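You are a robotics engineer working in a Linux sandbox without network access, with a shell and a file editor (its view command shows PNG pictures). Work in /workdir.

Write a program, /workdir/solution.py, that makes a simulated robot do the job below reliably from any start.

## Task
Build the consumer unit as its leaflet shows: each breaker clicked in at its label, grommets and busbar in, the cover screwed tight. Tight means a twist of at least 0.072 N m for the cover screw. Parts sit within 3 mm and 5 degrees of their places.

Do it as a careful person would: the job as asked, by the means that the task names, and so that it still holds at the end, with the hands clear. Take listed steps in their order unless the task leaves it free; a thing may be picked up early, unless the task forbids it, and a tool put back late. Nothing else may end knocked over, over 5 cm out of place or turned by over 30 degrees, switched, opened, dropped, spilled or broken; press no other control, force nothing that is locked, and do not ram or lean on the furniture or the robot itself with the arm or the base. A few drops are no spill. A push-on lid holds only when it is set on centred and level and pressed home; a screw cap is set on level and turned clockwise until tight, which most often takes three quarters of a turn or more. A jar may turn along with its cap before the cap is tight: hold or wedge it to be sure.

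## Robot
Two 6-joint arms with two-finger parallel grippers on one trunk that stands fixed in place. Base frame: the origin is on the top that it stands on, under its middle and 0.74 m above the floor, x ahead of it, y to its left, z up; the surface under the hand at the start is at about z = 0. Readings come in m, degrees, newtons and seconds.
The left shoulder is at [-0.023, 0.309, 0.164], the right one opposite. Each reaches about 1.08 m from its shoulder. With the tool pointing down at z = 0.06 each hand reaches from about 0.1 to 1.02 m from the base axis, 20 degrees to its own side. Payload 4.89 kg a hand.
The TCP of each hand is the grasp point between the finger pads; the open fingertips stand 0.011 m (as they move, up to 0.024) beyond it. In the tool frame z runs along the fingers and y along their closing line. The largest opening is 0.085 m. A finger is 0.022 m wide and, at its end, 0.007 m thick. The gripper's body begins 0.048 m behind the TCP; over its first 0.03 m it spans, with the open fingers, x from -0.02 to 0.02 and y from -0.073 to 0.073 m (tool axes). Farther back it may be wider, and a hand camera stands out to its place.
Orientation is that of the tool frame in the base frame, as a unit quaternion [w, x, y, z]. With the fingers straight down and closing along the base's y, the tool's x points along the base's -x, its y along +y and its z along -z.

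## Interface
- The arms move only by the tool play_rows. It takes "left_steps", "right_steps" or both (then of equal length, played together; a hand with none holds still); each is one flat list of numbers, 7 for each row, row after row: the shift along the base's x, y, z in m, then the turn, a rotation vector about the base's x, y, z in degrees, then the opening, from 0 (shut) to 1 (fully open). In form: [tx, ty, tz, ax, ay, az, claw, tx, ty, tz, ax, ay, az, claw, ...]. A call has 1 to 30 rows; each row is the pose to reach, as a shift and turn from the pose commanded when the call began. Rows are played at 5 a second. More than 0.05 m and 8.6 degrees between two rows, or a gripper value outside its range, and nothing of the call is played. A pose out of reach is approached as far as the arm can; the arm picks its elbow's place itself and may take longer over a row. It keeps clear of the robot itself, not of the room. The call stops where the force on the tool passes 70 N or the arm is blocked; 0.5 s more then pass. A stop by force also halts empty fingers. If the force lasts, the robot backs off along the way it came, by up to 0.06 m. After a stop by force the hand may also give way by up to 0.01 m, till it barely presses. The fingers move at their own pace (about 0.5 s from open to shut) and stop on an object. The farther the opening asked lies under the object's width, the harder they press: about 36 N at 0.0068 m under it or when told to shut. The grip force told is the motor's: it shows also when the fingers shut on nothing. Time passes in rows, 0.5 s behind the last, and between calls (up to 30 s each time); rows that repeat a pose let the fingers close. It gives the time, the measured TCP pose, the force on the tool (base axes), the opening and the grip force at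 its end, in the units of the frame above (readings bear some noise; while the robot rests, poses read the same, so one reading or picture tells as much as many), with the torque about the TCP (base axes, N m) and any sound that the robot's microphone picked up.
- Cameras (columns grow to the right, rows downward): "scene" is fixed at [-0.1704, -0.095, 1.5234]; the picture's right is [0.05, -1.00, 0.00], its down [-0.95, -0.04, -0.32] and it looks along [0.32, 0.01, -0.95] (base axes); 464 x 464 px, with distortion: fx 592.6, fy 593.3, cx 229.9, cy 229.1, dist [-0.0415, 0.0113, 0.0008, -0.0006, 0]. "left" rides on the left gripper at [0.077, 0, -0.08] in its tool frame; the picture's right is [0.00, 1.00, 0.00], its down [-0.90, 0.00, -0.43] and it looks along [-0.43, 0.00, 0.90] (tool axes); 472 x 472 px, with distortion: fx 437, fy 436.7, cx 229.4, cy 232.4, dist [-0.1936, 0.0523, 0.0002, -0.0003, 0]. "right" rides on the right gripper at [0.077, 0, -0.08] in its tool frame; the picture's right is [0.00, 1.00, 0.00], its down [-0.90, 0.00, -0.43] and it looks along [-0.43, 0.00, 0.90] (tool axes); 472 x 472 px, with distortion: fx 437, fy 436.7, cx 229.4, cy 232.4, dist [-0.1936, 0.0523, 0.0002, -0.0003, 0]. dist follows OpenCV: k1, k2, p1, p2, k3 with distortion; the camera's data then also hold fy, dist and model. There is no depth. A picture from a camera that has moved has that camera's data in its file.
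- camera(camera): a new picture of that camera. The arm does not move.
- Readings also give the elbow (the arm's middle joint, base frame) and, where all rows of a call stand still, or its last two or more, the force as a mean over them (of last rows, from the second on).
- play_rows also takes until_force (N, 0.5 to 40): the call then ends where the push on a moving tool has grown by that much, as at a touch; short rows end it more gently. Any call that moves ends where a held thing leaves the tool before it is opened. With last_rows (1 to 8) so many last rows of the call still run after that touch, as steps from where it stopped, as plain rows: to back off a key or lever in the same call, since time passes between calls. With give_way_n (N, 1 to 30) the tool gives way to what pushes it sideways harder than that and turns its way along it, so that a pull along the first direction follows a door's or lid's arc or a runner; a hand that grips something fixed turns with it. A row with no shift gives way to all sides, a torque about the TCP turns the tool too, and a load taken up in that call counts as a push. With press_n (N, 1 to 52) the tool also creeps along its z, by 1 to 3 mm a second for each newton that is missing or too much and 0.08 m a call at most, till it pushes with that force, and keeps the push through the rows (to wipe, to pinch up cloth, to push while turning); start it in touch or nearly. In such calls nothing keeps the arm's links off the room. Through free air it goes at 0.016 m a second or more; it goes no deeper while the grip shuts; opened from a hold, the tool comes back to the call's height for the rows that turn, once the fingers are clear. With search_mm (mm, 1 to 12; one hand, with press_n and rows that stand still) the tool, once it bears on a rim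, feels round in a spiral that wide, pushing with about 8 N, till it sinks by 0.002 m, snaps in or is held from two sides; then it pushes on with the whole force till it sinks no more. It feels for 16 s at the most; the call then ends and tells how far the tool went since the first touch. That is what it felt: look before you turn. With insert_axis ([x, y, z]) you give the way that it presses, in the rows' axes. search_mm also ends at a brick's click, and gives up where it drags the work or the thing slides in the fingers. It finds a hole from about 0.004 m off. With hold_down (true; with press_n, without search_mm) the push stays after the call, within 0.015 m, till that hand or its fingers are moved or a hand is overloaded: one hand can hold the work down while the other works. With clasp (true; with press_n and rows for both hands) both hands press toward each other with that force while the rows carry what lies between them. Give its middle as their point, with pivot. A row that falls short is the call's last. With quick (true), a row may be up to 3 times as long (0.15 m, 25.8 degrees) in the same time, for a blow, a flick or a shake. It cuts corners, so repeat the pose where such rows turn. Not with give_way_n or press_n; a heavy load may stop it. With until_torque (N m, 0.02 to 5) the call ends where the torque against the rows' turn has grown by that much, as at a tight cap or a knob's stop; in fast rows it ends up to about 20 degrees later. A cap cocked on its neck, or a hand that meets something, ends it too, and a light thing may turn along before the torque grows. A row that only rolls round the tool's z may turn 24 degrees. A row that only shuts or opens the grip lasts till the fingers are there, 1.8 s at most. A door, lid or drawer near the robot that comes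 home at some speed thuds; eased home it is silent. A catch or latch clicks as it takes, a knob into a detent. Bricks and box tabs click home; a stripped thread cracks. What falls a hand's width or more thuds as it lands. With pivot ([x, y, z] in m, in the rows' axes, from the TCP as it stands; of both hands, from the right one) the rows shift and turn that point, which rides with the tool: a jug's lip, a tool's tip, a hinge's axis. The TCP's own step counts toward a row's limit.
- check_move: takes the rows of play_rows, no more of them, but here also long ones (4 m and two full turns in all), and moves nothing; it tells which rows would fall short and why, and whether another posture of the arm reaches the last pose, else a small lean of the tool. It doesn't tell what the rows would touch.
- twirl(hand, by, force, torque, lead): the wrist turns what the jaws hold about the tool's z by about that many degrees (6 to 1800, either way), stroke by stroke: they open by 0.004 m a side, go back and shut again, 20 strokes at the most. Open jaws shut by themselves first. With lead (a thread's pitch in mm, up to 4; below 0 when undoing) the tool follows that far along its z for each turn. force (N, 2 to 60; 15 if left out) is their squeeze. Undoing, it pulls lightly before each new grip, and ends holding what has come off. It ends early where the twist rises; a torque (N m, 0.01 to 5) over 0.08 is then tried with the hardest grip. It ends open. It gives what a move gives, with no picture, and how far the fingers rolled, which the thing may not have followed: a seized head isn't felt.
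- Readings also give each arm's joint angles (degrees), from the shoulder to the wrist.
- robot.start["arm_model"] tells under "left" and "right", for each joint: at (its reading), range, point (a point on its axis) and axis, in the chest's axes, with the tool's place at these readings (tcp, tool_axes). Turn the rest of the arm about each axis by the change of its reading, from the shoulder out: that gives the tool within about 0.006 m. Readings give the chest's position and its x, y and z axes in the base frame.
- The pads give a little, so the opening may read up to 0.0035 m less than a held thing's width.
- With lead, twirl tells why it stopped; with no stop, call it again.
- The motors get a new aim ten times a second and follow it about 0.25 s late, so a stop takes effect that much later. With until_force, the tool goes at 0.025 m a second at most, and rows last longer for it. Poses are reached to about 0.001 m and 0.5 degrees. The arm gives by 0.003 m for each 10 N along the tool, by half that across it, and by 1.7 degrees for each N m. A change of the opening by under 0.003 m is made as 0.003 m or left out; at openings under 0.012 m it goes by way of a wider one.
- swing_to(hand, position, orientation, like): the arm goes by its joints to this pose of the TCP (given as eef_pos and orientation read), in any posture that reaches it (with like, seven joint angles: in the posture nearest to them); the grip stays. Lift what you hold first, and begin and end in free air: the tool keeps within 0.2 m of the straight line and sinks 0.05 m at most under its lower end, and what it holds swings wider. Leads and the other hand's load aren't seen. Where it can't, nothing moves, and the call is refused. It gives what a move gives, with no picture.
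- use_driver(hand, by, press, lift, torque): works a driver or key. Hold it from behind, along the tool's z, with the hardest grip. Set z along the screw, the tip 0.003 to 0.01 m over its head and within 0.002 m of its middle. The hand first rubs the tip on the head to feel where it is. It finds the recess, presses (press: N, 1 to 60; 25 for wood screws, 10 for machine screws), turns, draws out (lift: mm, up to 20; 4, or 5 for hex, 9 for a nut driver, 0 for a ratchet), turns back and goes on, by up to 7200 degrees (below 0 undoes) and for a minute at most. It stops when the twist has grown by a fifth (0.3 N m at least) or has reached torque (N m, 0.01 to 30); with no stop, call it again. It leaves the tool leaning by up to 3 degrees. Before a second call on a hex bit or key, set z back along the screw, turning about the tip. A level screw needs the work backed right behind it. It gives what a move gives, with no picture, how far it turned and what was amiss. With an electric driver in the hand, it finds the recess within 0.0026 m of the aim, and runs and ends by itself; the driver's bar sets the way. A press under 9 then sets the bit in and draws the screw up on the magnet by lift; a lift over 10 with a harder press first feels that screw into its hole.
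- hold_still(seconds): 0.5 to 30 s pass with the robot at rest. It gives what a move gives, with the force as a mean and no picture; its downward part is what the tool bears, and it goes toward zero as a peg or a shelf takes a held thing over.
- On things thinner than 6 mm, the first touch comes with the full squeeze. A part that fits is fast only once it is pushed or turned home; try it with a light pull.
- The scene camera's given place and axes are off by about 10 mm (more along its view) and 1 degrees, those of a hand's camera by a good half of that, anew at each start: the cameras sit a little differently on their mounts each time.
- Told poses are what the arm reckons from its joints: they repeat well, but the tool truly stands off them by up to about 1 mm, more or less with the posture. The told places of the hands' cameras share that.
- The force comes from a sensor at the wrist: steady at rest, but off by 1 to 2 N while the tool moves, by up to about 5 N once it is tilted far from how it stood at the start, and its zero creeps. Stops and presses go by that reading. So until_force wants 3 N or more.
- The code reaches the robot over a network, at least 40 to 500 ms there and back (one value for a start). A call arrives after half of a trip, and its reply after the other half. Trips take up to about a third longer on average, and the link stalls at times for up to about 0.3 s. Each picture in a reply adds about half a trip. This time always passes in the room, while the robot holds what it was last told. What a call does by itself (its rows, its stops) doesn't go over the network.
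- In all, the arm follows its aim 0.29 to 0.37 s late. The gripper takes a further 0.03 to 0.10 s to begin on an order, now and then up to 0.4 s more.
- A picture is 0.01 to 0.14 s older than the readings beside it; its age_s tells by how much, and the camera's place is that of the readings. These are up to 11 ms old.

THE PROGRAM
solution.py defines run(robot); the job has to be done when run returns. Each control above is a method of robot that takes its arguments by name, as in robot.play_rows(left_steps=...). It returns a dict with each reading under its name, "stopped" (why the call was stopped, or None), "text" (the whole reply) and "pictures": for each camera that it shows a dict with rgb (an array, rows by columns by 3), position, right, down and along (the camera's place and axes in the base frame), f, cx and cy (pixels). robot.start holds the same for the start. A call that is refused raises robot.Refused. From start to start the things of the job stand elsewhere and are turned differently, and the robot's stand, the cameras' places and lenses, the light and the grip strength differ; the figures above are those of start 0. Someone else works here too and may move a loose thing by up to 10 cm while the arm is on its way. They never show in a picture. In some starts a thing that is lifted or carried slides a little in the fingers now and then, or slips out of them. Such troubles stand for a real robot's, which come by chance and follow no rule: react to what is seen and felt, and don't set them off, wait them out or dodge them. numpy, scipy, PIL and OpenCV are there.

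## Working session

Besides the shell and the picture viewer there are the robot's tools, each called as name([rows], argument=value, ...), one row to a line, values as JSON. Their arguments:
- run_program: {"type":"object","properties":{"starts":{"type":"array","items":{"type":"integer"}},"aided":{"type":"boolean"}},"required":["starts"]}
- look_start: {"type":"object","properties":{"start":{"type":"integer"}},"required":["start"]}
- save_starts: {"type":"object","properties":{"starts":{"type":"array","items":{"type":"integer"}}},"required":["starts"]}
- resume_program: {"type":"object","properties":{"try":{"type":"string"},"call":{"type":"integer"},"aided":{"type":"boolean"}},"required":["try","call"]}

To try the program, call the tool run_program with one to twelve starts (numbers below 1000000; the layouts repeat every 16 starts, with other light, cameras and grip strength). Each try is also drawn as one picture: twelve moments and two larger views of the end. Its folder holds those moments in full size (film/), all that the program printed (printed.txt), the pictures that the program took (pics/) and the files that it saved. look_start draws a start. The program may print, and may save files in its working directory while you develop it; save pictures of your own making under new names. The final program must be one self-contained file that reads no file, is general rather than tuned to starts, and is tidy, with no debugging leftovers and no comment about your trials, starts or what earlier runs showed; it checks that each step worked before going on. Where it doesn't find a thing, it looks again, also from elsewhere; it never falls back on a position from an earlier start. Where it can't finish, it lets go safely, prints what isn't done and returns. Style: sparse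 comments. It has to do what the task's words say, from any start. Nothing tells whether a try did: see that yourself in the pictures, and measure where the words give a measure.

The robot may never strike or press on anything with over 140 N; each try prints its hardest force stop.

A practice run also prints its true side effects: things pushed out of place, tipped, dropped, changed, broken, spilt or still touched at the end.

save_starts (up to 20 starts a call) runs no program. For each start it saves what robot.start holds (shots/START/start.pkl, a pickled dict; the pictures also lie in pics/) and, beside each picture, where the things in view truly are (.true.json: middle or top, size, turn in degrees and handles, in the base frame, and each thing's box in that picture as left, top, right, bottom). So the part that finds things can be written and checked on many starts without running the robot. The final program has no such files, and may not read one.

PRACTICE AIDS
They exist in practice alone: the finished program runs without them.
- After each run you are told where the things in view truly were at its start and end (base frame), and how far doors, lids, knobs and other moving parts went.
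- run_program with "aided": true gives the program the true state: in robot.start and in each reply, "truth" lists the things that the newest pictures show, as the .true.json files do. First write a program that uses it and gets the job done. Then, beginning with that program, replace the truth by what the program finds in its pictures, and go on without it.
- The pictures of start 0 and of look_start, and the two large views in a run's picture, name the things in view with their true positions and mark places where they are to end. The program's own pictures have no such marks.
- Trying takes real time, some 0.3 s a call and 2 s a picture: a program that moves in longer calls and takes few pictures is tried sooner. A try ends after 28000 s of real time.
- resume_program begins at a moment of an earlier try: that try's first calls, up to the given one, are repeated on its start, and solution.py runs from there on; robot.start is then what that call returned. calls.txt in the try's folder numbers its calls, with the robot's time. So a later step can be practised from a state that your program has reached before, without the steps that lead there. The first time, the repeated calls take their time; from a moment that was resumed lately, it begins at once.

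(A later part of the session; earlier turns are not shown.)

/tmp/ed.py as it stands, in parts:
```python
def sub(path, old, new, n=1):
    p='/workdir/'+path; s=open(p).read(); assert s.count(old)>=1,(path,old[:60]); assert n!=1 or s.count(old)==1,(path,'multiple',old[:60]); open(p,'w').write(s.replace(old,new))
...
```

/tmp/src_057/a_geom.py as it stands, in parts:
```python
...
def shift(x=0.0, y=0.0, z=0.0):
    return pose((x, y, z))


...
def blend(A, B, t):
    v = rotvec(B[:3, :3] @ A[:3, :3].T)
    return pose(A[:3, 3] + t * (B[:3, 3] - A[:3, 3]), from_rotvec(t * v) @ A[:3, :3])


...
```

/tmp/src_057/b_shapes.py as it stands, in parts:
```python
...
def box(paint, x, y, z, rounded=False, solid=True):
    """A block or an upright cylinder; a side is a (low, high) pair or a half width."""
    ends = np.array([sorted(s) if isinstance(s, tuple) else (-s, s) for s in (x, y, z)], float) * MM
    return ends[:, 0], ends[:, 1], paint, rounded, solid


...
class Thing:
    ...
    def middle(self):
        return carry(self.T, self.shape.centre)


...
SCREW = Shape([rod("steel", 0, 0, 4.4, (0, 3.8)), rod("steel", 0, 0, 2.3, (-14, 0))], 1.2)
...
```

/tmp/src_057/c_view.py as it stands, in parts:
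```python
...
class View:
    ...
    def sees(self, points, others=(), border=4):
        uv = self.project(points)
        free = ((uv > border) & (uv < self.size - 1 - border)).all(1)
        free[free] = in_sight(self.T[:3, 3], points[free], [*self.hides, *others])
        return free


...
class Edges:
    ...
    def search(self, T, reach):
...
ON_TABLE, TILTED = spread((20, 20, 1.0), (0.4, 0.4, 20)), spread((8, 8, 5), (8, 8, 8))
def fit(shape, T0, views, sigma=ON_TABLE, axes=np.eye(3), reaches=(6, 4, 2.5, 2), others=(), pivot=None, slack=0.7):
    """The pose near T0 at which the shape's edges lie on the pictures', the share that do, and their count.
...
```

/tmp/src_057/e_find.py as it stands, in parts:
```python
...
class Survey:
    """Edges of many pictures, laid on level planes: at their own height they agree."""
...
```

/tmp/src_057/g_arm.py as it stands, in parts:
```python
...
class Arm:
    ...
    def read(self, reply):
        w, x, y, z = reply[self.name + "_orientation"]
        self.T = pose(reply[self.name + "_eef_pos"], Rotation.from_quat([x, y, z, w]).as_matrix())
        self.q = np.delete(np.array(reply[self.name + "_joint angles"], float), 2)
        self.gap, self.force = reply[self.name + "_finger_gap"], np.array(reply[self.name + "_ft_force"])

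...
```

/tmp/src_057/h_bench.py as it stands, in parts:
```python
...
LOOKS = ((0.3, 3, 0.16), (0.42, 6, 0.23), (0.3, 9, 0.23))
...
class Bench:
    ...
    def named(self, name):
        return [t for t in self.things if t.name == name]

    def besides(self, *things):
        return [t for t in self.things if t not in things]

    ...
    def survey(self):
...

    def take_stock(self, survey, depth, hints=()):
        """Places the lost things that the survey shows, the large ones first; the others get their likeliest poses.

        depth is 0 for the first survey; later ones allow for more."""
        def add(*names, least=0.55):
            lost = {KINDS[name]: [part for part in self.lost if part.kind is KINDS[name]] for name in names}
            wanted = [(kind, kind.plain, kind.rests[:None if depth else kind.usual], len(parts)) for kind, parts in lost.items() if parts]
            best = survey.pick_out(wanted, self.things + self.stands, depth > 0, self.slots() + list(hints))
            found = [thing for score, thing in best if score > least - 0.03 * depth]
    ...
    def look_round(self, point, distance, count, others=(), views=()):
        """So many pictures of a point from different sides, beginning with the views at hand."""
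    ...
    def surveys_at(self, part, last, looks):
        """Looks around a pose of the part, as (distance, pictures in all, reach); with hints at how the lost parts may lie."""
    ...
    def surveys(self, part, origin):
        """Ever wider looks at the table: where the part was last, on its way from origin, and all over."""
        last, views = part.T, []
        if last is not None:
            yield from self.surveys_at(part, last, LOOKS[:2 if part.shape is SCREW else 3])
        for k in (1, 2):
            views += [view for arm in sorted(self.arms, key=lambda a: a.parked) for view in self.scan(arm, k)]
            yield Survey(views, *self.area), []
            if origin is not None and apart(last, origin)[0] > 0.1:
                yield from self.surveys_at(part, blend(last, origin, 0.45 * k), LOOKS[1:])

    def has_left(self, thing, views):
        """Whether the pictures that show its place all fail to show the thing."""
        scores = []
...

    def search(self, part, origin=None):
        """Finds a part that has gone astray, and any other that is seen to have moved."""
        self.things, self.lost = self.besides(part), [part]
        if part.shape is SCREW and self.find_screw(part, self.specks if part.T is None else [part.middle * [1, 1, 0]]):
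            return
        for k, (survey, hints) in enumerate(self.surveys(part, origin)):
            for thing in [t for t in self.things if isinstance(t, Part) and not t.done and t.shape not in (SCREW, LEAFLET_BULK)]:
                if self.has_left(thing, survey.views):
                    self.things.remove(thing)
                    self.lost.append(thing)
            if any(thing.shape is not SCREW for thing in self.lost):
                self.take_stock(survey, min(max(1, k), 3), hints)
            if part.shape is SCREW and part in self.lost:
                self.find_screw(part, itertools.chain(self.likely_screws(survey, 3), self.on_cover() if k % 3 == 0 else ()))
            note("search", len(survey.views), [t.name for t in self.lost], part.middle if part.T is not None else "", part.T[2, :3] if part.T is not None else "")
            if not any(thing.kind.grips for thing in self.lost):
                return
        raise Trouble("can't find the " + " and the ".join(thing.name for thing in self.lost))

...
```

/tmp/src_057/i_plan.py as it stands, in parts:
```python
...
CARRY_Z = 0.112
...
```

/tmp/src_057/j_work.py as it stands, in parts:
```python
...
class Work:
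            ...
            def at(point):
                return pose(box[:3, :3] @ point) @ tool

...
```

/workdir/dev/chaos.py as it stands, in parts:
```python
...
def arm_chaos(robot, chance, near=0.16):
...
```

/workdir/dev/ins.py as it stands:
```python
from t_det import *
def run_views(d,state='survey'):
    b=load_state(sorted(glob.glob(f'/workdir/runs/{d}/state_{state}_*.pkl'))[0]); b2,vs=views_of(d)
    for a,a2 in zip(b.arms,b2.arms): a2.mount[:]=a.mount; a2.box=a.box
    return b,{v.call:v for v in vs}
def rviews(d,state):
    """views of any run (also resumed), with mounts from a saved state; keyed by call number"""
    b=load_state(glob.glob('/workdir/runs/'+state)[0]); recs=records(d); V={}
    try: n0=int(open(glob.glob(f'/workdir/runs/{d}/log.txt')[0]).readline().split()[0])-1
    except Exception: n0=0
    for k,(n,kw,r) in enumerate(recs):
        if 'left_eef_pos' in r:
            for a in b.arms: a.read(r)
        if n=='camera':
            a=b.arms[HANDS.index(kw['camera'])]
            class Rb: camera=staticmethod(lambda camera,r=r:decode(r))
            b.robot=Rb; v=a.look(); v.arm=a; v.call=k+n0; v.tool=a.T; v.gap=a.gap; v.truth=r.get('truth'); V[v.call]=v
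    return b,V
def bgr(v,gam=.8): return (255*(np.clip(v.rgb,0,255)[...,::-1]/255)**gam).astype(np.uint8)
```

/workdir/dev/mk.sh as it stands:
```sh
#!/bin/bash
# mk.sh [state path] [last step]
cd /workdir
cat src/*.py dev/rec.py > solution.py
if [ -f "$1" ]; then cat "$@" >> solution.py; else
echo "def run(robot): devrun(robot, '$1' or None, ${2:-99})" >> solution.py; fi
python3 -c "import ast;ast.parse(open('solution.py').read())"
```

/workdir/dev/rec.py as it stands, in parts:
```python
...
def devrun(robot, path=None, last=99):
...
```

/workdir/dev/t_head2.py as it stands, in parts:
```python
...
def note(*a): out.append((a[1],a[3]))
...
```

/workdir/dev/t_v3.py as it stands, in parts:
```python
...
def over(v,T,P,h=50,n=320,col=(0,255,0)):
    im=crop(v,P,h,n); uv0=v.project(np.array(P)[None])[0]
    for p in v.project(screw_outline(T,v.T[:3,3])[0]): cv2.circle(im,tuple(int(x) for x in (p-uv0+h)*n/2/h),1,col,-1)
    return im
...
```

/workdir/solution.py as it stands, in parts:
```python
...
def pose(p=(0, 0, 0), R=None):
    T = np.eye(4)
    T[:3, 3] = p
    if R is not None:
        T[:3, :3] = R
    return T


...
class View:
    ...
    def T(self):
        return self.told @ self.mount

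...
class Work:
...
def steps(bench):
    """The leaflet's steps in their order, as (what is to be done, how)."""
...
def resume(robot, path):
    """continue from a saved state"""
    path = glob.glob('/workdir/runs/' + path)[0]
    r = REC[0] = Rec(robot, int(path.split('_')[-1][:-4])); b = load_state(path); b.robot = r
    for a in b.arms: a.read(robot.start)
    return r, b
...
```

View /workdir/v/a.png

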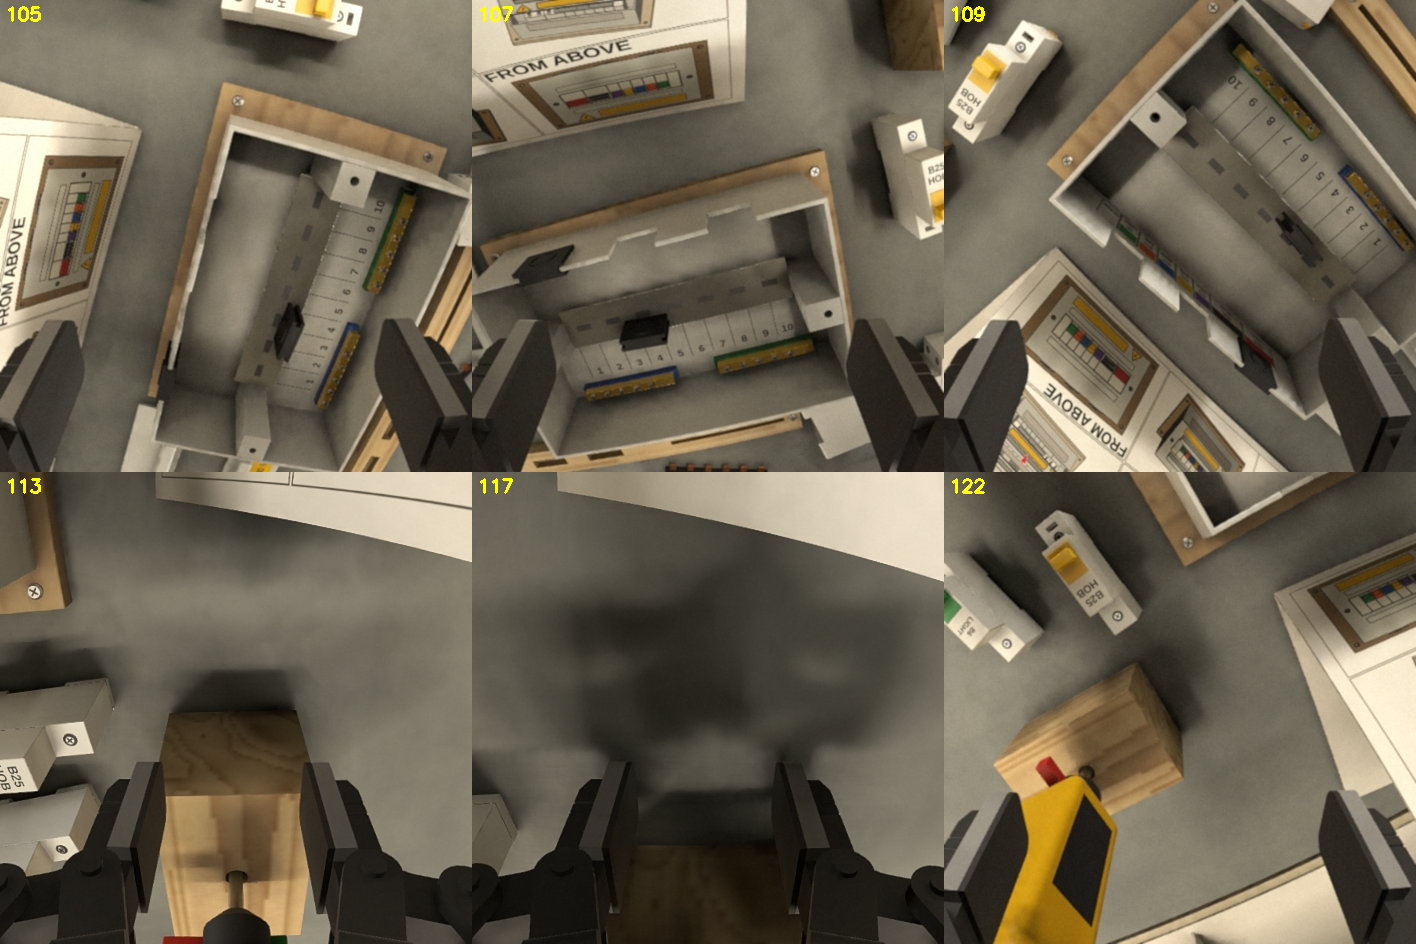

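```bash
cd /workdir; cat src/c_view.py; cat dev/replay.py | head -40
```

```text
# ---------------------------------------------------------------- pictures and pose fitting

class View:
    """One picture. mount is the correction of the told camera pose, shared by a hand's pictures."""

    def __init__(self, picture, mount, hides=()):
        self.rgb = cv2.GaussianBlur(np.asarray(picture["rgb"], np.float32), (0, 0), 0.6)
        self.f = np.array([picture["f"], picture.get("fy", picture["f"])])
        self.c = np.array([picture["cx"], picture["cy"]])
        self.dist = np.array(picture.get("dist", np.zeros(5)), float)
        u, _, vt = np.linalg.svd(np.c_[picture["right"], picture["down"], picture["along"]])
        self.told = pose(picture["position"], u @ vt)
        self.mount, self.hides = mount, list(hides)
        self.size = np.array(self.rgb.shape[1::-1])
        slopes = np.linalg.norm(self.rgb[:, 2:] - self.rgb[:, :-2], axis=2) / 2
        self.grain = 0.4 + float(np.percentile(slopes, 35))
        self.usual = np.median(self.rgb[::6, ::6], (0, 1))

    @property
    def T(self):
        return self.told @ self.mount

    def project(self, points):
        T = self.T
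        c = (points - T[:3, 3]) @ T[:3, :3]
        depth = np.maximum(c[..., 2], 1e-4)
        x, y = np.clip(c[..., 0] / depth, -1.1, 1.1), np.clip(c[..., 1] / depth, -1.1, 1.1)
        k1, k2, p1, p2, k3 = self.dist
        r = x * x + y * y
        s = 1 + r * (k1 + r * (k2 + r * k3))
        bent = np.stack([x * s + 2 * p1 * x * y + p2 * (r + 2 * x * x),
                         y * s + 2 * p2 * x * y + p1 * (r + 2 * y * y)], -1)
        return bent * self.f + self.c

    def rays(self, uv):
        flat = cv2.undistortPoints(((uv - self.c) / self.f).reshape(-1, 1, 2), np.eye(3), self.dist).reshape(-1, 2)
        return unit(np.c_[flat, np.ones(len(flat))]) @ self.T[:3, :3].T

    def sample(self, uv):
        uv = np.asarray(uv, np.float32).reshape(len(uv), -1, 2)
        return cv2.remap(self.rgb, uv, None, cv2.INTER_LINEAR, borderMode=cv2.BORDER_REPLICATE)

    def frames(self, points):
        """Whether the patch that these points span reaches into the picture."""
        uv = self.project(points)
        return bool((uv.max(0) > 0).all() and (uv.min(0) < self.size).all())

    def sees(self, points, others=(), border=4):
        uv = self.project(points)
        free = ((uv > border) & (uv < self.size - 1 - border)).all(1)
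        free[free] = in_sight(self.T[:3, 3], points[free], [*self.hides, *others])
        return free


def in_sight(eye, points, things):
    free = np.ones(len(points), bool)
    for thing in things:
        if not free.any():
            break
        back = inv(thing.T)
        source = carry(back, eye)
        rays = carry(back, points[free]) - source
        radius = np.linalg.norm(thing.shape.bounds[1] - thing.shape.centre)
        if np.linalg.norm(np.cross(unit(rays), thing.shape.centre - source), axis=1).min() < radius:
            free[free] = thing.shape.cast(source, rays)[0] > 1 - 0.5 * MM / np.linalg.norm(rays, axis=1)
    return free


class Edges:
    """The edges of a shape that a view should show, and the steps in the picture near them."""

    def __init__(self, shape, T, view, others=()):
        self.view = view
        eye = carry(inv(T), view.T[:3, 3])
        P, along = shape.outline(eye)
        keep = view.sees(carry(T, P), others)
        P, along = P[keep], along[keep]
        across = np.cross(unit(P - eye), along)
        far = np.linalg.norm(P - eye, axis=1)
        keep = (shape.cast(eye, P - eye)[0] > 1 - 0.4 * MM / far) & (np.linalg.norm(across, axis=1) > 0.25)
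        P, along = P[keep], along[keep]
        pixel = unit(across[keep]) * far[keep, None] / view.f[0]
        pieces, faces = [], []
        for offset in (-2.2, -0.6, 0.6, 2.2):
            _, piece, axis = shape.cast(eye, P + offset * pixel - eye)
            pieces.append(piece)
            faces.append(np.where(piece < 0, -1, 3 * shape.paint[piece] + axis))
        lone = (faces[0] == faces[1]) & (faces[2] == faces[3])
        change = (shape.colour[pieces[2]] - shape.colour[pieces[1]]) * ((pieces[1] >= 0) & (pieces[2] >= 0))[:, None]
        plain = faces[1] == faces[2]
        self.P, self.along, self.pixel = P[lone], along[lone], pixel[lone]
        self.change = (unit(change) * (np.linalg.norm(change, axis=1) > 150)[:, None])[lone]
        self.weight = np.where(plain, 0.4, 1.0)[lone]

    def __len__(self):
        return len(self.P)

    def search(self, T, reach):
        view, P = self.view, carry(T, self.P)
        self.uv = view.project(P)
        along = unit(view.project(carry(T, self.P + 0.2 * MM * self.along)) - self.uv)
        normal = np.c_[-along[:, 1], along[:, 0]]
        side = view.project(carry(T, self.P + self.pixel)) - self.uv
        self.normal = normal * np.where((normal * side).sum(1) < 0, -1, 1)[:, None]
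        s = np.arange(-reach - 1.25, reach + 1.3, 0.5)
        grid = self.uv[:, None] + s[:, None] * self.normal[:, None]
        profile = sum(view.sample(grid + k * along[:, None]) for k in (-1.2, 0, 1.2)) / 3
        slope = (profile[:, 3:] - profile[:, :-3]) / 1.5
        signed = np.maximum((slope * self.change[:, None]).sum(-1), 0)
        g = np.where(self.change.any(1)[:, None], signed, np.linalg.norm(slope, axis=-1))
        a, b, c = g[:, :-2], g[:, 1:-1], g[:, 2:]
        peak = (b >= a) & (b > c)
        self.at = s[2:-3] + 0.25 + 0.25 * (a - c) / np.where(peak, a - 2 * b + c, -np.inf)
        b = b * peak
        self.strength = b ** 2 / (b ** 2 + (2.5 * view.grain) ** 2 + 0.1 * b.max(1, keepdims=True) ** 2)
        return self

    def pin(self, T):
        """Keeps only the steps that lie on the edges in this pose."""
        self.search(T, 2)
        miss, good, _, _ = self.match(T, 1.6)
        self.at, self.strength = miss[:, None], (good / self.weight)[:, None]
        return self

    def match(self, T, width):
        """Misses in pixels, their weights, the points, and how the misses change as the points move."""
        P = carry(T, self.P)
        uv = self.view.project(P)
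        miss = self.at - ((uv - self.uv) * self.normal).sum(1)[:, None]
        good = self.strength / (1 + (miss / width) ** 2) ** 2
        n, best = np.arange(len(P)), good.argmax(1)
        slope = np.stack([((self.view.project(P + 1e-5 * e) - uv) * self.normal).sum(1) for e in (X, Y, Z)], 1)
        return miss[n, best], good[n, best] * self.weight, P, slope / 1e-5


def nudge(T, x, pivot, axes):
    R = from_rotvec(axes @ x[3:])
    return pose(pivot + R @ (T[:3, 3] - pivot) + axes @ x[:3], R @ T[:3, :3])


def twist_rows(P, slope, pivot, axes):
    return np.c_[slope @ axes, np.cross(P - pivot, slope) @ axes]


def spread(mm, deg):
    return np.r_[np.multiply(mm, MM), np.radians(deg)]


ON_TABLE, TILTED = spread((20, 20, 1.0), (0.4, 0.4, 20)), spread((8, 8, 5), (8, 8, 8))


def fit(shape, T0, views, sigma=ON_TABLE, axes=np.eye(3), reaches=(6, 4, 2.5, 2), others=(), pivot=None, slack=0.7):
    """The pose near T0 at which the shape's edges lie on the pictures', the share that do, and their count.

    Each picture may have been taken some slack (mm) off its told place."""
    pivot = carry(T0, shape.centre) if pivot is None else pivot
    views = [v for v in views if v.frames(carry(T0, shape.corners))]
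    sigma = np.r_[sigma, np.full(3 * len(views), slack * MM + 1e-6)]
    x, T, seen = np.zeros(len(sigma)), T0, []

    def shown(i):
        return pose(x[6 + 3 * i:9 + 3 * i]) @ T

    for k, reach in enumerate(reaches):
        if k % 2 == 0:
            seen = [(i, e) for i, e in enumerate(Edges(shape, T, v, others) for v in views) if len(e)]
        for i, e in seen:
            e.search(shown(i), reach)
        for width in (0.8, 0.55, 0.4):
            H, b = np.diag(sigma ** -2.0), -x / sigma ** 2
            for i, e in seen:
                miss, w, P, slope = e.match(shown(i), width * reach)
                J, own = np.c_[twist_rows(P, slope, pivot + axes @ x[:3], axes), slope], np.r_[:6, 6 + 3 * i:9 + 3 * i]
                H[np.ix_(own, own)] += J.T @ (J * w[:, None])
                b[own] += J.T @ (miss * w)
            x = x + np.linalg.solve(H, b)
            T = nudge(T0, x[:6], pivot, axes)
    count = sum(e.weight.sum() for _, e in seen)
    return T, sum(e.match(shown(i), 1.6)[1].sum() for i, e in seen) / max(count, 1), count


def pixels(shape, T, view, others):
    """Colours on and around the shape; the paint (-1 around it) and the face's axis at each, and their area."""
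    uv = view.project(carry(T, shape.corners))
    low, high = np.maximum(uv.min(0) - 8, 2), np.minimum(uv.max(0) + 8, view.size - 3)
    if (high - low < 10).any():
        return np.zeros((0, 3)), np.zeros(0), np.zeros(0), 0
    step = max(1, math.sqrt((high - low).prod() / 3000))
    uv = np.stack(np.meshgrid(*(np.arange(a, b, step) for a, b in zip(low, high))), -1).reshape(-1, 2)
    eye, rays = view.T[:3, 3], view.rays(uv)
    depth, piece, axis = shape.cast(carry(inv(T), eye), rays @ T[:3, :3])
    depth = np.where(piece < 0, np.linalg.norm(carry(T, shape.centre) - eye), depth)
    clear = view.sees(eye + rays * depth[:, None], others)
    return view.sample(uv)[clear, 0], np.where(piece < 0, -1, shape.paint[piece])[clear], axis[clear], step ** 2


def tones(shape, T, views, others):
    """The colour that each paint shows on the shape's upper faces, per picture."""
    found = []
    for view in views:
        colours, paint, axis, area = pixels(shape, T, view, others)
        upper = {name: colours[(paint == k) & (axis == np.abs(T[2, :3]).argmax())] for k, name in enumerate(PAINT)}
        found.append({name: np.median(seen, 0) + 1 for name, seen in upper.items() if len(seen) * area >= 20})
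    return found


def off_colour(shape, T, views, others):
    """For a white, grey or black shape, the share of it that shows otherwise."""
    name, wrong = list(PAINT)[shape.paint[0]], [np.zeros(1)]
    for view in views if name in ("white", "grey", "black") else ():
        colours, paint, _, _ = pixels(shape, T, view, others)
        colours = colours[paint == shape.paint[0]]
        ratio = np.log((colours + 8) / (view.usual + 8))
        tinted = (np.linalg.norm(ratio[:, [0, 2]] - ratio[:, [1]], axis=1) > 0.2) & (colours.min(1) < 215)
        wrong.append(tinted | ((ratio.mean(1) > -0.1) & (name == "black")))
    return np.concatenate(wrong).mean()


def contrast(seen, a, b):
    """The log ratio of two paints' colours; None where no picture shows both."""
    ratios = [np.log(t[a] / t[b]) for t in seen if a in t and b in t]
    return np.median(ratios, 0) if ratios else None


def tint(ratio):
    hue = ratio - ratio.mean()
    return np.r_[hue / max(0.3, np.linalg.norm(hue)), 0.5 * np.clip(ratio.mean(), -1.5, 0)]


def unlikeness(ratio, paint):
    """How far a colour, given as a log ratio to white, is from a paint."""
    if ratio is None:
        return 1.0
    return float(np.linalg.norm(tint(ratio) - tint(0.6 * np.log(np.divide(PAINT[paint], PAINT["white"])))))
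from lib import *
import time
exec(open('/workdir/dev/rec.py').read())
def records(d):
    out=[]; f=open(glob.glob(f'/workdir/runs/{d}/rec.pkl')[0],'rb')
    while True:
        try: out.append(pickle.load(f))
        except EOFError: return out
def decode(r):
    r=dict(r)
    if r.get('pictures'): r['pictures']={k:dict(p,rgb=cv2.imdecode(p['rgb'],1)) for k,p in r['pictures'].items()}
    return r
class End(BaseException): pass
class Replay:
    class Refused(Exception): pass
    def __init__(s,d,n0=0): s.rec=records(d); s.start=decode(s.rec[0][2]); s.n=s.n0=n0; s.clock=0; s.truth=None
    def __getattr__(s,name):
        if name.startswith('__'): raise AttributeError(name)
        def call(**kw):
            s.n+=1
            if s.n-s.n0>=len(s.rec): raise End('record ended')
            n,k,r=s.rec[s.n-s.n0]
            if n!=name: raise End(f'call {s.n}: {name} but recorded {n}')
            if 'refused' in r: raise s.Refused(r['refused'])
            s.truth=r.get('truth') or s.truth
            return decode(r)
        return call
def views_of(d,mounts=None):
    """all hand pictures of a run, with hides"""
    R=Replay(d); b=Bench(R); out=[]
    for k,(n,kw,r) in enumerate(R.rec):
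        if n=='camera':
            a=b.arms[HANDS.index(kw['camera'])]; R.n=k-1; v=a.look(); v.arm=a; v.call=k; v.tool=a.T; v.gap=a.gap; out.append(v)
        elif 'left_eef_pos' in r:
            for a in b.arms: a.read(r)
    return b,out
```

```bash
cd /workdir; grep -h "best ((" runs/0[45]*/notes.txt | python3 -c "
import sys,re,collections
d=collections.defaultdict(list)
for l in sys.stdin:
    m=re.search(r'best \((\(.*?\)), np.float64\(([\d.]+)\)',l)
    if m: d[m[1]].append(float(m[2]))
for k,v in d.items(): print(k,sorted(v))
"; cd dev; cat > /tmp/t1.py <<'E'
from ins import *
b,V=rviews('059_start168','059_start168/state_01*')
g=[t for t in b.named('grommet') if not t.done][0]; b.things=b.besides(g); b.lost=[g]
vs=[V[k] for k in (82,84,86)]
m=np.array([.4086,0,0]); S=Survey(vs,m[:2]-.16,m[:2]+.16); b.take_stock(S,1,[])
print(g.middle,[ (v.sees(g.middle[None],b.besides(g),30)[0], fit(g.shape,g.T,[v],TILTED,others=b.besides(g))[1:]) for v in vs])
vs=[V[k] for k in V if 93<k<101]; print([v.call for v in vs]); print(fit(g.shape,g.T,vs,TILTED,others=b.besides(g))[1:])
E
export OMP_NUM_THREADS=1 OPENBLAS_NUM_THREADS=1; PYTHONPATH=. python3 /tmp/t1.py
```

```text
(1, 2) [0.32, 0.36, 0.66, 0.66, 0.7, 0.7, 0.71, 0.72, 0.72, 0.72, 0.73, 0.73, 0.73, 0.74, 0.74, 0.74, 0.74, 0.75, 0.75, 0.75, 0.75, 0.75, 0.76, 0.76, 0.76, 0.76, 0.76, 0.76, 0.77, 0.77, 0.77, 0.78, 0.78, 0.78, 0.78, 0.79, 0.79, 0.79, 0.79, 0.79, 0.79, 0.79, 0.79, 0.79, 0.79, 0.79, 0.79, 0.79, 0.79, 0.79, 0.79, 0.79, 0.8, 0.8, 0.8, 0.8, 0.8, 0.8, 0.8, 0.8, 0.8, 0.8, 0.8, 0.8, 0.8, 0.8, 0.8, 0.8, 0.8, 0.8, 0.8, 0.8, 0.8, 0.81, 0.81, 0.81, 0.81, 0.81, 0.81, 0.81, 0.81, 0.81, 0.81, 0.81, 0.82, 0.82, 0.82, 0.82, 0.82, 0.82, 0.82, 0.82, 0.82, 0.82, 0.82, 0.82, 0.82, 0.82, 0.82, 0.82, 0.82, 0.82, 0.82, 0.82, 0.82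, 0.82, 0.82, 0.82, 0.82, 0.83, 0.83, 0.83, 0.83, 0.83, 0.83, 0.83, 0.83, 0.83, 0.83, 0.83, 0.83, 0.83, 0.83, 0.83, 0.83, 0.83, 0.83, 0.83, 0.83, 0.84, 0.84, 0.84, 0.84, 0.84, 0.84, 0.85, 0.86, 0.86, 0.86]
('grommet', 'busbar') [0.09, 0.11, 0.15, 0.23, 0.27, 0.27, 0.29, 0.31, 0.31, 0.32, 0.33, 0.34, 0.35, 0.35, 0.37, 0.38, 0.39, 0.39, 0.42, 0.42, 0.43, 0.43, 0.43, 0.47, 0.47, 0.49, 0.53, 0.53, 0.57, 0.58, 0.58, 0.59, 0.59, 0.6, 0.63, 0.64, 0.64, 0.64, 0.65, 0.66, 0.67, 0.67, 0.68, 0.69, 0.69, 0.69, 0.69, 0.69, 0.7, 0.7, 0.7, 0.7, 0.7, 0.7, 0.72, 0.73, 0.74, 0.74, 0.75, 0.76, 0.76, 0.77, 0.78, 0.8]
('cover',) [0.69, 0.73, 0.78, 0.79, 0.8, 0.81, 0.82, 0.83]Traceback (most recent call last):
  File "/tmp/t1.py", line 1, in <module>
    from ins import *
  File "/workdir/dev/ins.py", line 1, in <module>
    from t_det import *
  File "/workdir/dev/t_det.py", line 1, in <module>
    from replay import *
  File "/workdir/dev/replay.py", line 1, in <module>
    from lib import *
  File "/workdir/dev/lib.py", line 3, in <module>
    for f in sorted(glob.glob('/workdir/src/*.py')): exec(compile(open(f).read(),f,'exec'))
                                                     ~~~~^^^^^^^^^^^^^^^^^^^^^^^^^^^^^^^^^^
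  File "/workdir/src/a_geom.py", line 7, in <module>
    import cv2
ModuleNotFoundError: No module named 'cv2'
```

```bash
cd /workdir/dev; export OMP_NUM_THREADS=1 OPENBLAS_NUM_THREADS=1; cp /tmp/t1.py t_tmp.py; python3 t_tmp.py
```

```text
[ 0.51520991 -0.15528145  0.00488773] [(np.False_, (0.0, 0)), (np.False_, (np.float64(0.6532278895203516), np.float64(84.0))), (np.False_, (np.float64(0.8049148013236229), np.float64(13.0)))]
[96, 98, 100]
(np.float64(0.2663292034920933), np.float64(204.0))
```

```bash
cd /workdir; python3 - <<'E'
exec(open('/tmp/ed.py').read())
sub('src/h_bench.py','''    def take_stock(self, survey, depth, hints=()):''','''    def lose(self, part):
        self.things.remove(part)
        self.lost.append(part)

    def take_stock(self, survey, depth, hints=()):''')
sub('src/h_bench.py','''        """Ever wider looks at the table: where the part was last, on its way from origin, and all over."""''','''        """Ever wider looks at the table: where the part was last, all over, on its way from origin, and in the box."""''')
sub('src/h_bench.py','''                yield from self.surveys_at(part, blend(last, origin, 0.45 * k), LOOKS[1:])
''','''                yield from self.surveys_at(part, blend(last, origin, 0.45 * k), LOOKS[1:])
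        if part.shape is not SCREW:
            yield from self.surveys_at(part, self.box.T @ shift(z=CARRY_Z), LOOKS[1:])
''')
sub('src/h_bench.py','''    def search(self, part, origin=None):''','''    def holds_up(self, thing, views):
        """Whether a find is borne out from three sides; where the views fall short of that, it is looked at."""
        others = self.besides(thing)
        if sum(view.sees(thing.middle[None], others, 30)[0] for view in views) >= 3:
            return True
        _, score, count = fit(thing.shape, thing.T, self.look_round(thing.middle, 0.3, 3), TILTED, others=others)
        note("holds up?", thing.name, score, count)
        return score > 0.43 or count < 25

    def search(self, part, origin=None):''')
sub('src/h_bench.py','''                    self.things.remove(thing)
                    self.lost.append(thing)
            if any(thing.shape is not SCREW for thing in self.lost):
                self.take_stock(survey, min(max(1, k), 3), hints)
''','''                    self.lose(thing)
            if sought := [thing for thing in self.lost if thing.shape is not SCREW]:
                self.take_stock(survey, min(max(1, k), 3), hints)
            for thing in sought:
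                if thing.kind.grips and thing not in self.lost and not self.holds_up(thing, survey.views):
                    self.lose(thing)
''')
E
ls runs/059_start168/state*; cat dev/*.py | grep -n "def devrun" ; ls /tmp/*.py | head -40; ls dev/ | grep -iE "res|drop|slip" | head
```

```text
runs/059_start168/state_00_53.pkl
runs/059_start168/state_01_70.pkl
693:def devrun(robot, path=None, last=99):
/tmp/a.py
/tmp/c1.py
/tmp/e.py
/tmp/e1.py
/tmp/ed.py
/tmp/f1.py
/tmp/f2.py
/tmp/f3.py
/tmp/f4.py
/tmp/f5.py
/tmp/final.py
/tmp/final_058.py
/tmp/last.py
/tmp/m.py
/tmp/mont.py
/tmp/p1.py
/tmp/q.py
/tmp/r132.py
/tmp/t.py
/tmp/t1.py
drops.py
t_slip.py
```

```bash
cd /workdir; cat /tmp/r132.py; cat > /tmp/r168.py <<'E'

def run(robot):
    r, b = resume(robot, '059_start168/state_01*'); r.n = 80
    W = Work(b); arm = b.arms[1]
    part = [t for t in b.named('grommet') if not t.done][0]
    origin = part.T; part.T = pose(arm.T[:3, 3] - [0, 0, 0.04], part.T[:3, :3]); b.things = b.besides(part); arm.opening = 0
    try:
        b.search(part, origin)
        for k, (name, step) in list(enumerate(steps(b)))[2:4]:
            note('==', k, name); step()
        note('== DONE')
    except Trouble as e: note('== FAILED', e)
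E
dev/mk.sh /tmp/r168.py; tail -15 solution.py | head -5
```

```text
def run(robot):
    r, b = resume(robot, '053_start132/state_00*'); r.n = 709
    B = b.box.T; ks = iter(NOTCHES)
    for t in b.things:
        if not isinstance(t, Part): continue
        if t.name == 'grommet': t.T, t.done = B @ shift(next(ks), NOTCH_Y, NOTCH_Z), True
        elif t.name in b.labels: t.T, t.done = B @ shift(b.labels[t.name], 0, RAIL_Z), True
        elif t.name == 'busbar': t.T, t.done = B @ shift(0, SLOT_Y, SLOT_Z), True
        elif t.name == 'cover': t.T, t.done = B @ shift(z=RIM_Z), True
    s = Part('screw', 72); s.T, s.done = B @ shift(HOLES[1], 0, LID_Z + STANDING), True; b.things.append(s)
    b.specks = [np.array([0.325, 0.24, 0.003])]
    for a in b.arms: a.opening = FULL_GAP
    for name, step in steps(b)[15:]: note('==', name); step()
    Work(b).clear_hands()
    except (Trouble, robot.Refused) as e: note('== FAILED', name, e); print('FAILED', name, e)
    except Exception: note('== CRASH'); open('crash.txt', 'w').write(traceback.format_exc()); print(traceback.format_exc()[-200:]); return
    if last == 99: Work(b).clear_hands()

def run(robot):
```

resume_program(try="059_start168", call=80, aided=true)

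```text
start 168: the program ran to its end; ended at 352 s after 49 calls; force stops 0; side effects: none; picture: runs/060_start168/film.png
truly, at the start (base frame, m): comb busbar middle [0.142, 0.056, 0.005], turned -109.0 degrees; cable grommet middle [0.034, 0.186, 0.015], turned -106.0 degrees; cable grommet middle [0.067, 0.109, 0.015], turned 120.0 degrees; cable grommet middle [0.139, 0.123, 0.015], turned -154.0 degrees; consumer unit cover middle [0.376, 0.305, 0.013], turned -92.0 degrees; main switch middle [0.214, -0.086, 0.018], turned -108.0 degrees; earth leakage breaker middle [0.208, -0.171, 0.018], turned 128.0 degrees; oven breaker middle [0.203, -0.263, 0.041], turned -91.0 degrees; hob breaker middle [0.411, -0.154, 0.041], turned -85.0 degrees; socket breaker middle [0.294, -0.364, 0.041], turned -66.0 degrees; fan breaker middle [0.233, -0.223, 0.041], turned -98.0 degrees; lighting breaker middle [0.389, -0.23, 0.041], turned -78.0 degrees; electric cross screwdriver middle [0.515, -0.219, 0.159], turned -91.0 degrees; consumer unit leaflet middle [0.603, 0.146, 0.133], turned -95.0 degrees; way bar (green end pushed in: it drives in; red: o middle [0.51, -0.219, 0.108], slid to 0.005 (shut -0.005, open 0.005); tool block middle [0.516, -0.219, 0.035], turned -91.0 degrees
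truly, at the end (base frame, m): comb busbar middle [0.142, 0.056, 0.005], turned -109.0 degrees; cable grommet middle [0.429, -0.024, 0.067], turned -90.0 degrees; cable grommet middle [0.429, 0.096, 0.067], turned 90.0 degrees; cable grommet middle [0.429, 0.036, 0.067], turned -90.0 degrees; consumer unit cover middle [0.376, 0.305, 0.013], turned -92.0 degrees; main switch middle [0.214, -0.086, 0.018], turned -108.0 degrees; earth leakage breaker middle [0.208, -0.171, 0.018], turned 128.0 degrees; oven breaker middle [0.203, -0.263, 0.041], turned -91.0 degrees; hob breaker middle [0.411, -0.154, 0.041], turned -85.0 degrees; socket breaker middle [0.294, -0.364, 0.041], turned -66.0 degrees; fan breaker middle [0.233, -0.223, 0.041], turned -98.0 degrees; lighting breaker middle [0.389, -0.23, 0.041], turned -78.0 degrees; blanking piece middle [0.18, -0.316, 0.036], turned -85.0 degrees; electric cross screwdriver middle [0.515, -0.219, 0.159], turned -91.0 degrees; way bar (green end pushed in: it drives in; red: o middle [0.51, -0.219, 0.108], slid to 0.005 (shut -0.005, open 0.005); tool block middle [0.516, -0.219, 0.035], turned -91.0 degrees
truly, parts that move: way bar (green end pushed in: it drives in; red: o slides from -5 (shut) to 5 (open) mm: 5 at the start, 5 to 5 on the way, 5 at the end
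```

```bash
cd /workdir; grep -vE "gone|best$" runs/060_start168/notes.txt | cut -c1-160 | head -40; cat dev/drops.py | head -70
```

```text
86    best (('grommet', 'busbar'), np.float64(0.47), [0.528, -0.154, 0.0])
86 search 3 ['grommet'] [0.53, -0.15, 0.0] [-0.09, 0.99, -0.07]
93    best (('grommet', 'busbar'), np.float64(0.66), [0.348, 0.059, 0.037])
93 search 6 [] [0.35, 0.06, 0.04] [-0.01, -0.0, 1.0]
93 == 2 grommet 2
93 plan grommet left True 0.48 1.0
99 locate grommet 0.79 [-0.03, -0.02, -0.04] 0.53 
102 locate grommet 0.75 [-0.03, -0.36, 0.01] 0.35 
102 down [-0.03, 0.24, -0.06] 0.56
103 gap 0.0087 0.009
106    firm 0.7 slid 0.69
106 in hand 0.7 [0.78, -1.22, 0.17] [0.15, -0.26, 0.08]
106 box 0.65 265.8 [-0.38, -0.07, 0.0]
108 touch [0.4, -0.5, 25.8] [-0.5, -1.4, 0.5]
110 press [0.21, -0.34, -0.63] [0.0, -3.3, 3.4] 
113 box 0.66 321.0 [-0.19, -0.08, -0.1]
113 seated 0.77 127.6 [0.24, 0.23, -0.65] 0.72
113 == 3 grommet 3
113 plan grommet left True 0.31 1.0
115 locate grommet 0.64 [-0.47, 0.08, -0.05] 0.59 
118 locate grommet 0.63 [-0.28, -0.85, 0.13] 0.13 
118 down [0.66, 0.58, -0.31] 0.3
119 gap 0.0087 0.009
122    firm 0.65 slid 0.65
122 in hand 0.65 [-0.04, -1.15, 0.08] [0.18, -0.91, -0.14]
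122 box 0.69 209.8 [-0.17, -0.03, 0.2]
124 touch [-0.4, -0.6, 20.6] [1.0, -2.2, -0.4]
126 press [0.04, -0.17, -0.58] [1.0, -4.5, 3.5] 
129 box 0.69 275.6 [-0.36, 0.05, -0.18]
129 seated 0.78 119.0 [0.24, 0.06, -0.79] 0.87
129 == DONE
from ins import *
import re
np.set_printoptions(suppress=True,precision=3,linewidth=170)
TN={'grommet':'cable grommet','busbar':'comb busbar','cover':'consumer unit cover','screw':'cover screw'}
def events(pattern):
    """(run, call, part name, state path, calls of the search's first views)"""
    for d in sorted(glob.glob('/workdir/runs/'+pattern)):
        if not os.path.exists(d+'/notes.txt'): continue
        L=open(d+'/notes.txt').read().split('\n')
        for i,l in enumerate(L):
            m=re.match(r'(\d+) TROUBLE the (.*) slipped',l)
            if m and m[2]!='screw':
                c=int(m[1]); end=next((int(x.split()[0]) for x in L[i+1:] if re.match(r'\d+ (plan|==)',x)),10**6)
                st=max((s for s in glob.glob(d+'/state_*') if int(s.split('_')[-1][:-4])<c),key=lambda s:int(s.split('_')[-1][:-4]),default=None)
                if st: yield d.split('/')[-1],c,m[2],st[len('/workdir/runs/'):],end
def scene(ev):
    d,c,name,st,end=ev
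    b,V=rviews(d,st); views=[v for k,v in V.items() if c<k<=end][:9]
    recs=records(d); n0=int(open(f'/workdir/runs/{d}/log.txt').readline().split()[0])-1
    arm=b.arms[HANDS.index(next(k[:-6] for k in recs[c-n0][1] if k.endswith('_steps')))]; arm.read(recs[c-n0][2])
    cands=[t for t in b.named(name) if not t.done]; tn=TN.get(name,name)
    seen={tuple(np.round(t['centre'],3)):t for v in views for t in v.truth or [] if t['name']==tn}
    last=max((v for k,v in V.items() if k<c),key=lambda v:v.call)
    part=min(cands,key=lambda t:np.linalg.norm(t.middle-(last.tool[:3,3] if np.linalg.norm(last.tool[:2,3]-b.box.T[:2,3])>.12 else t.middle)))
    rest=[t for t in b.named(name) if t is not part]
    true=[t for t in seen.values() if all(np.linalg.norm(t['centre']-o.middle)>.008 for o in rest)]
    true=min(true,key=lambda t:np.linalg.norm(np.array(t['centre'])[:2]-arm.T[:2,3]),default=None)
    return b,part,views,arm.T,true
if __name__=='__main__':
    out=[]
    for ev in events(sys.argv[1]):
        b,part,views,T,true=scene(ev)
        print(ev[0],ev[1],ev[2],len(views),true and ((carry(inv(b.box.T),true['centre'])/MM).round(),true['yaw'],true['tilt']),flush=True)
```

```bash
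cd /workdir; grep -l "DROP" dev/*.py /tmp/*.py; for f in $(grep -l "DROP" dev/*.py | head -3); do echo "## $f"; cat $f; done; grep -l DROP runs/*/notes.txt | cut -d/ -f2 | tr '\n' ' '
```

```text
dev/chaos.py
dev/e11.py
dev/t_b2.py
## dev/chaos.py
CH = {'at': None}
def arm_chaos(robot, chance, near=0.16):
    rng = np.random.default_rng(int(np.asarray(robot.start['pictures']['scene']['rgb'], np.int64).sum()) + SALT) if robot.start.get('pictures') else np.random.default_rng(SALT)
    orig, seat, stand = Arm.play, Work.seat, Work.stand_in_hole
    seen = set()
    def prime(part, move):
        CH['at'] = None
        key = part.name if part.name in chance else 'breaker'
        if id(part) not in seen and rng.random() < chance[key]:
            goal = (move.arm.box @ move.target)[:3, 3]
            CH['at'] = (goal, 0.01, rng.uniform(0.01, 0.08)) if rng.random() < 0.25 else (goal, rng.uniform(0.01, near), 1)
        seen.add(id(part))
    def play(self, poses, **o):
        if self.load and CH['at'] is not None:
            goal, d, h = CH['at']
            fine = [self.T] + list(poses)
            for k, (A, B) in enumerate(zip(fine, fine[1:])):
                for t in np.linspace(0.1, 1, 10):
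                    P = blend(A, B, t); v = (P @ self.load.T)[:3, 3] - goal
                    if np.hypot(v[0], v[1]) < d and v[2] < h and (P @ self.load.T)[2, 3] > 0.06 * (h == 1):
                        CH['at'] = None
                        reply = orig(self, list(poses[:k]) + [P], **o)
                        if reply['stopped']: return reply
                        load, self.load = self.load, None
                        note('DROP', load.name, (inv(self.box) @ self.T @ load.T)[:3, 3] / MM)
                        self.opening = min(self.gap + 0.008, FULL_GAP); orig(self, [self.T] * 4); self.opening = 0; self.load = load
                        return orig(self, [self.T] * 4)
        return orig(self, poses, **o)
    Arm.play = play
    def seat2(self, part, move, fitting): prime(part, move); return seat(self, part, move, fitting)
    def stand2(self, part, move): prime(part, move); return stand(self, part, move)
    Work.seat, Work.stand_in_hole = seat2, stand2
## dev/e11.py
def run(robot):
    rng = np.random.default_rng(int(abs(robot.start['left_eef_pos'][0] + robot.start['right_eef_pos'][1]) * 1e4) + SALT)
    stand = Work.stand_in_hole; n = [0]
    def stand2(self, part, move):
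        n[0] += 1
        if n[0] in (1, 3):
            arm = move.arm; t = move.target.copy(); t[0, 3] *= rng.uniform(0.1, 1); t[1, 3] = rng.choice([-1, 1]) * rng.uniform(0.05, 0.06)
            self.carry_to(part, move, arm.box @ t)
            load, arm.load = arm.load, None
            note('DROP', load.name, (inv(arm.box) @ arm.T @ load.T)[:3, 3] / MM)
            arm.opening = arm.gap + 0.008; arm.play([arm.T] * 4); arm.opening = 0; arm.load = load; arm.play([arm.T] * 4)
        return stand(self, part, move)
    Work.stand_in_hole = stand2
    devrun(robot, '034_start58/state_13*,034_start59/state_13*,034_start60/state_13*,034_start61/state_13*,034_start62/state_13*,034_start63/state_13*,034_start64/state_13*', 15)
SALT = 0; TRIES = 6
## dev/t_b2.py
from drops import *
def last_pose(ev,b,part,tool):
    L=open(f'/workdir/runs/{ev[0]}/notes.txt').read().split('\n')
    drop=[l for l in L if ' DROP ' in l and int(l.split()[0])<=ev[1]]
    cands=[tool@inv(g.T) for g in part.kind.grips if g.final]
    if drop and ev[1]-int(drop[-1].split()[0])<4:
        p=carry(b.box.T,np.array(eval(drop[-1][drop[-1].index('['):]))*MM)
        return min(cands,key=lambda T:np.linalg.norm(T[:3,3]-p))
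    return cands[0]
def cases(pattern):
    for ev in events(pattern):
        b,part,views,tool,true=scene(ev)
        if true and part.name!='cover':
            part.T=last_pose(ev,b,part,tool); yield ev,b,part,views,true
def replay(b,part,views):
    class Stop(Exception): pass
    n=[0]
    def look_round(point,distance,count,others=(),views_=None,**k):
        if count>len(views): raise Stop
        n[0]=count; return views[:count]
    def scan(*a): raise Stop
    b.look_round=look_round; b.scan=scan
    try: b.search(part); return n[0],True
    except (Stop,Trouble): return n[0],False
if __name__=='__main__':
  only=sys.argv[3:]
  for k,ev in enumerate(events(sys.argv[1])):
    if (k%2!=int(sys.argv[2]) and sys.argv[2]!='2') or (only and str(ev[1]) not in only): continue
    b,part,views,tool,true=scene(ev)
    if not true or part.name=='cover': continue
    part.T=last_pose(ev,b,part,tool); t=time.time(); n,ok=replay(b,part,views)
    err=min(np.linalg.norm(p.middle-true['centre']) for p in [part]+b.named(part.name))
    print(ev[0][9:],ev[1],ev[2][:8],(carry(inv(b.box.T),true['centre'])/MM).round(),true['tilt'],len(views),'|',n,'OK' if ok and err<.008 else 'FALSE' if ok else 'miss','%.0f mm %.0f s'%(err/MM,time.time()-t),[p.name for p in b.lost if p is not part],flush=True)
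033_start48 033_start49 033_start50 033_start51 033_start52 033_start53 033_start54 033_start56 036_start65 036_start66 036_start67 036_start68 036_start69 036_start70 036_start71 036_start72 037_start63 038_start63 
```

```bash
cd /workdir; cat > /tmp/ch1.py <<'E'

SALT = 11
def run(robot):
    arm_chaos(robot, {'grommet': 0.35, 'breaker': 0.14, 'busbar': 0.4, 'cover': 0.25, 'screw': 0.3}, 0.12)
    devrun(robot, None, 15)
E
dev/mk.sh dev/chaos.py /tmp/ch1.py
```

```text
(no output)
```

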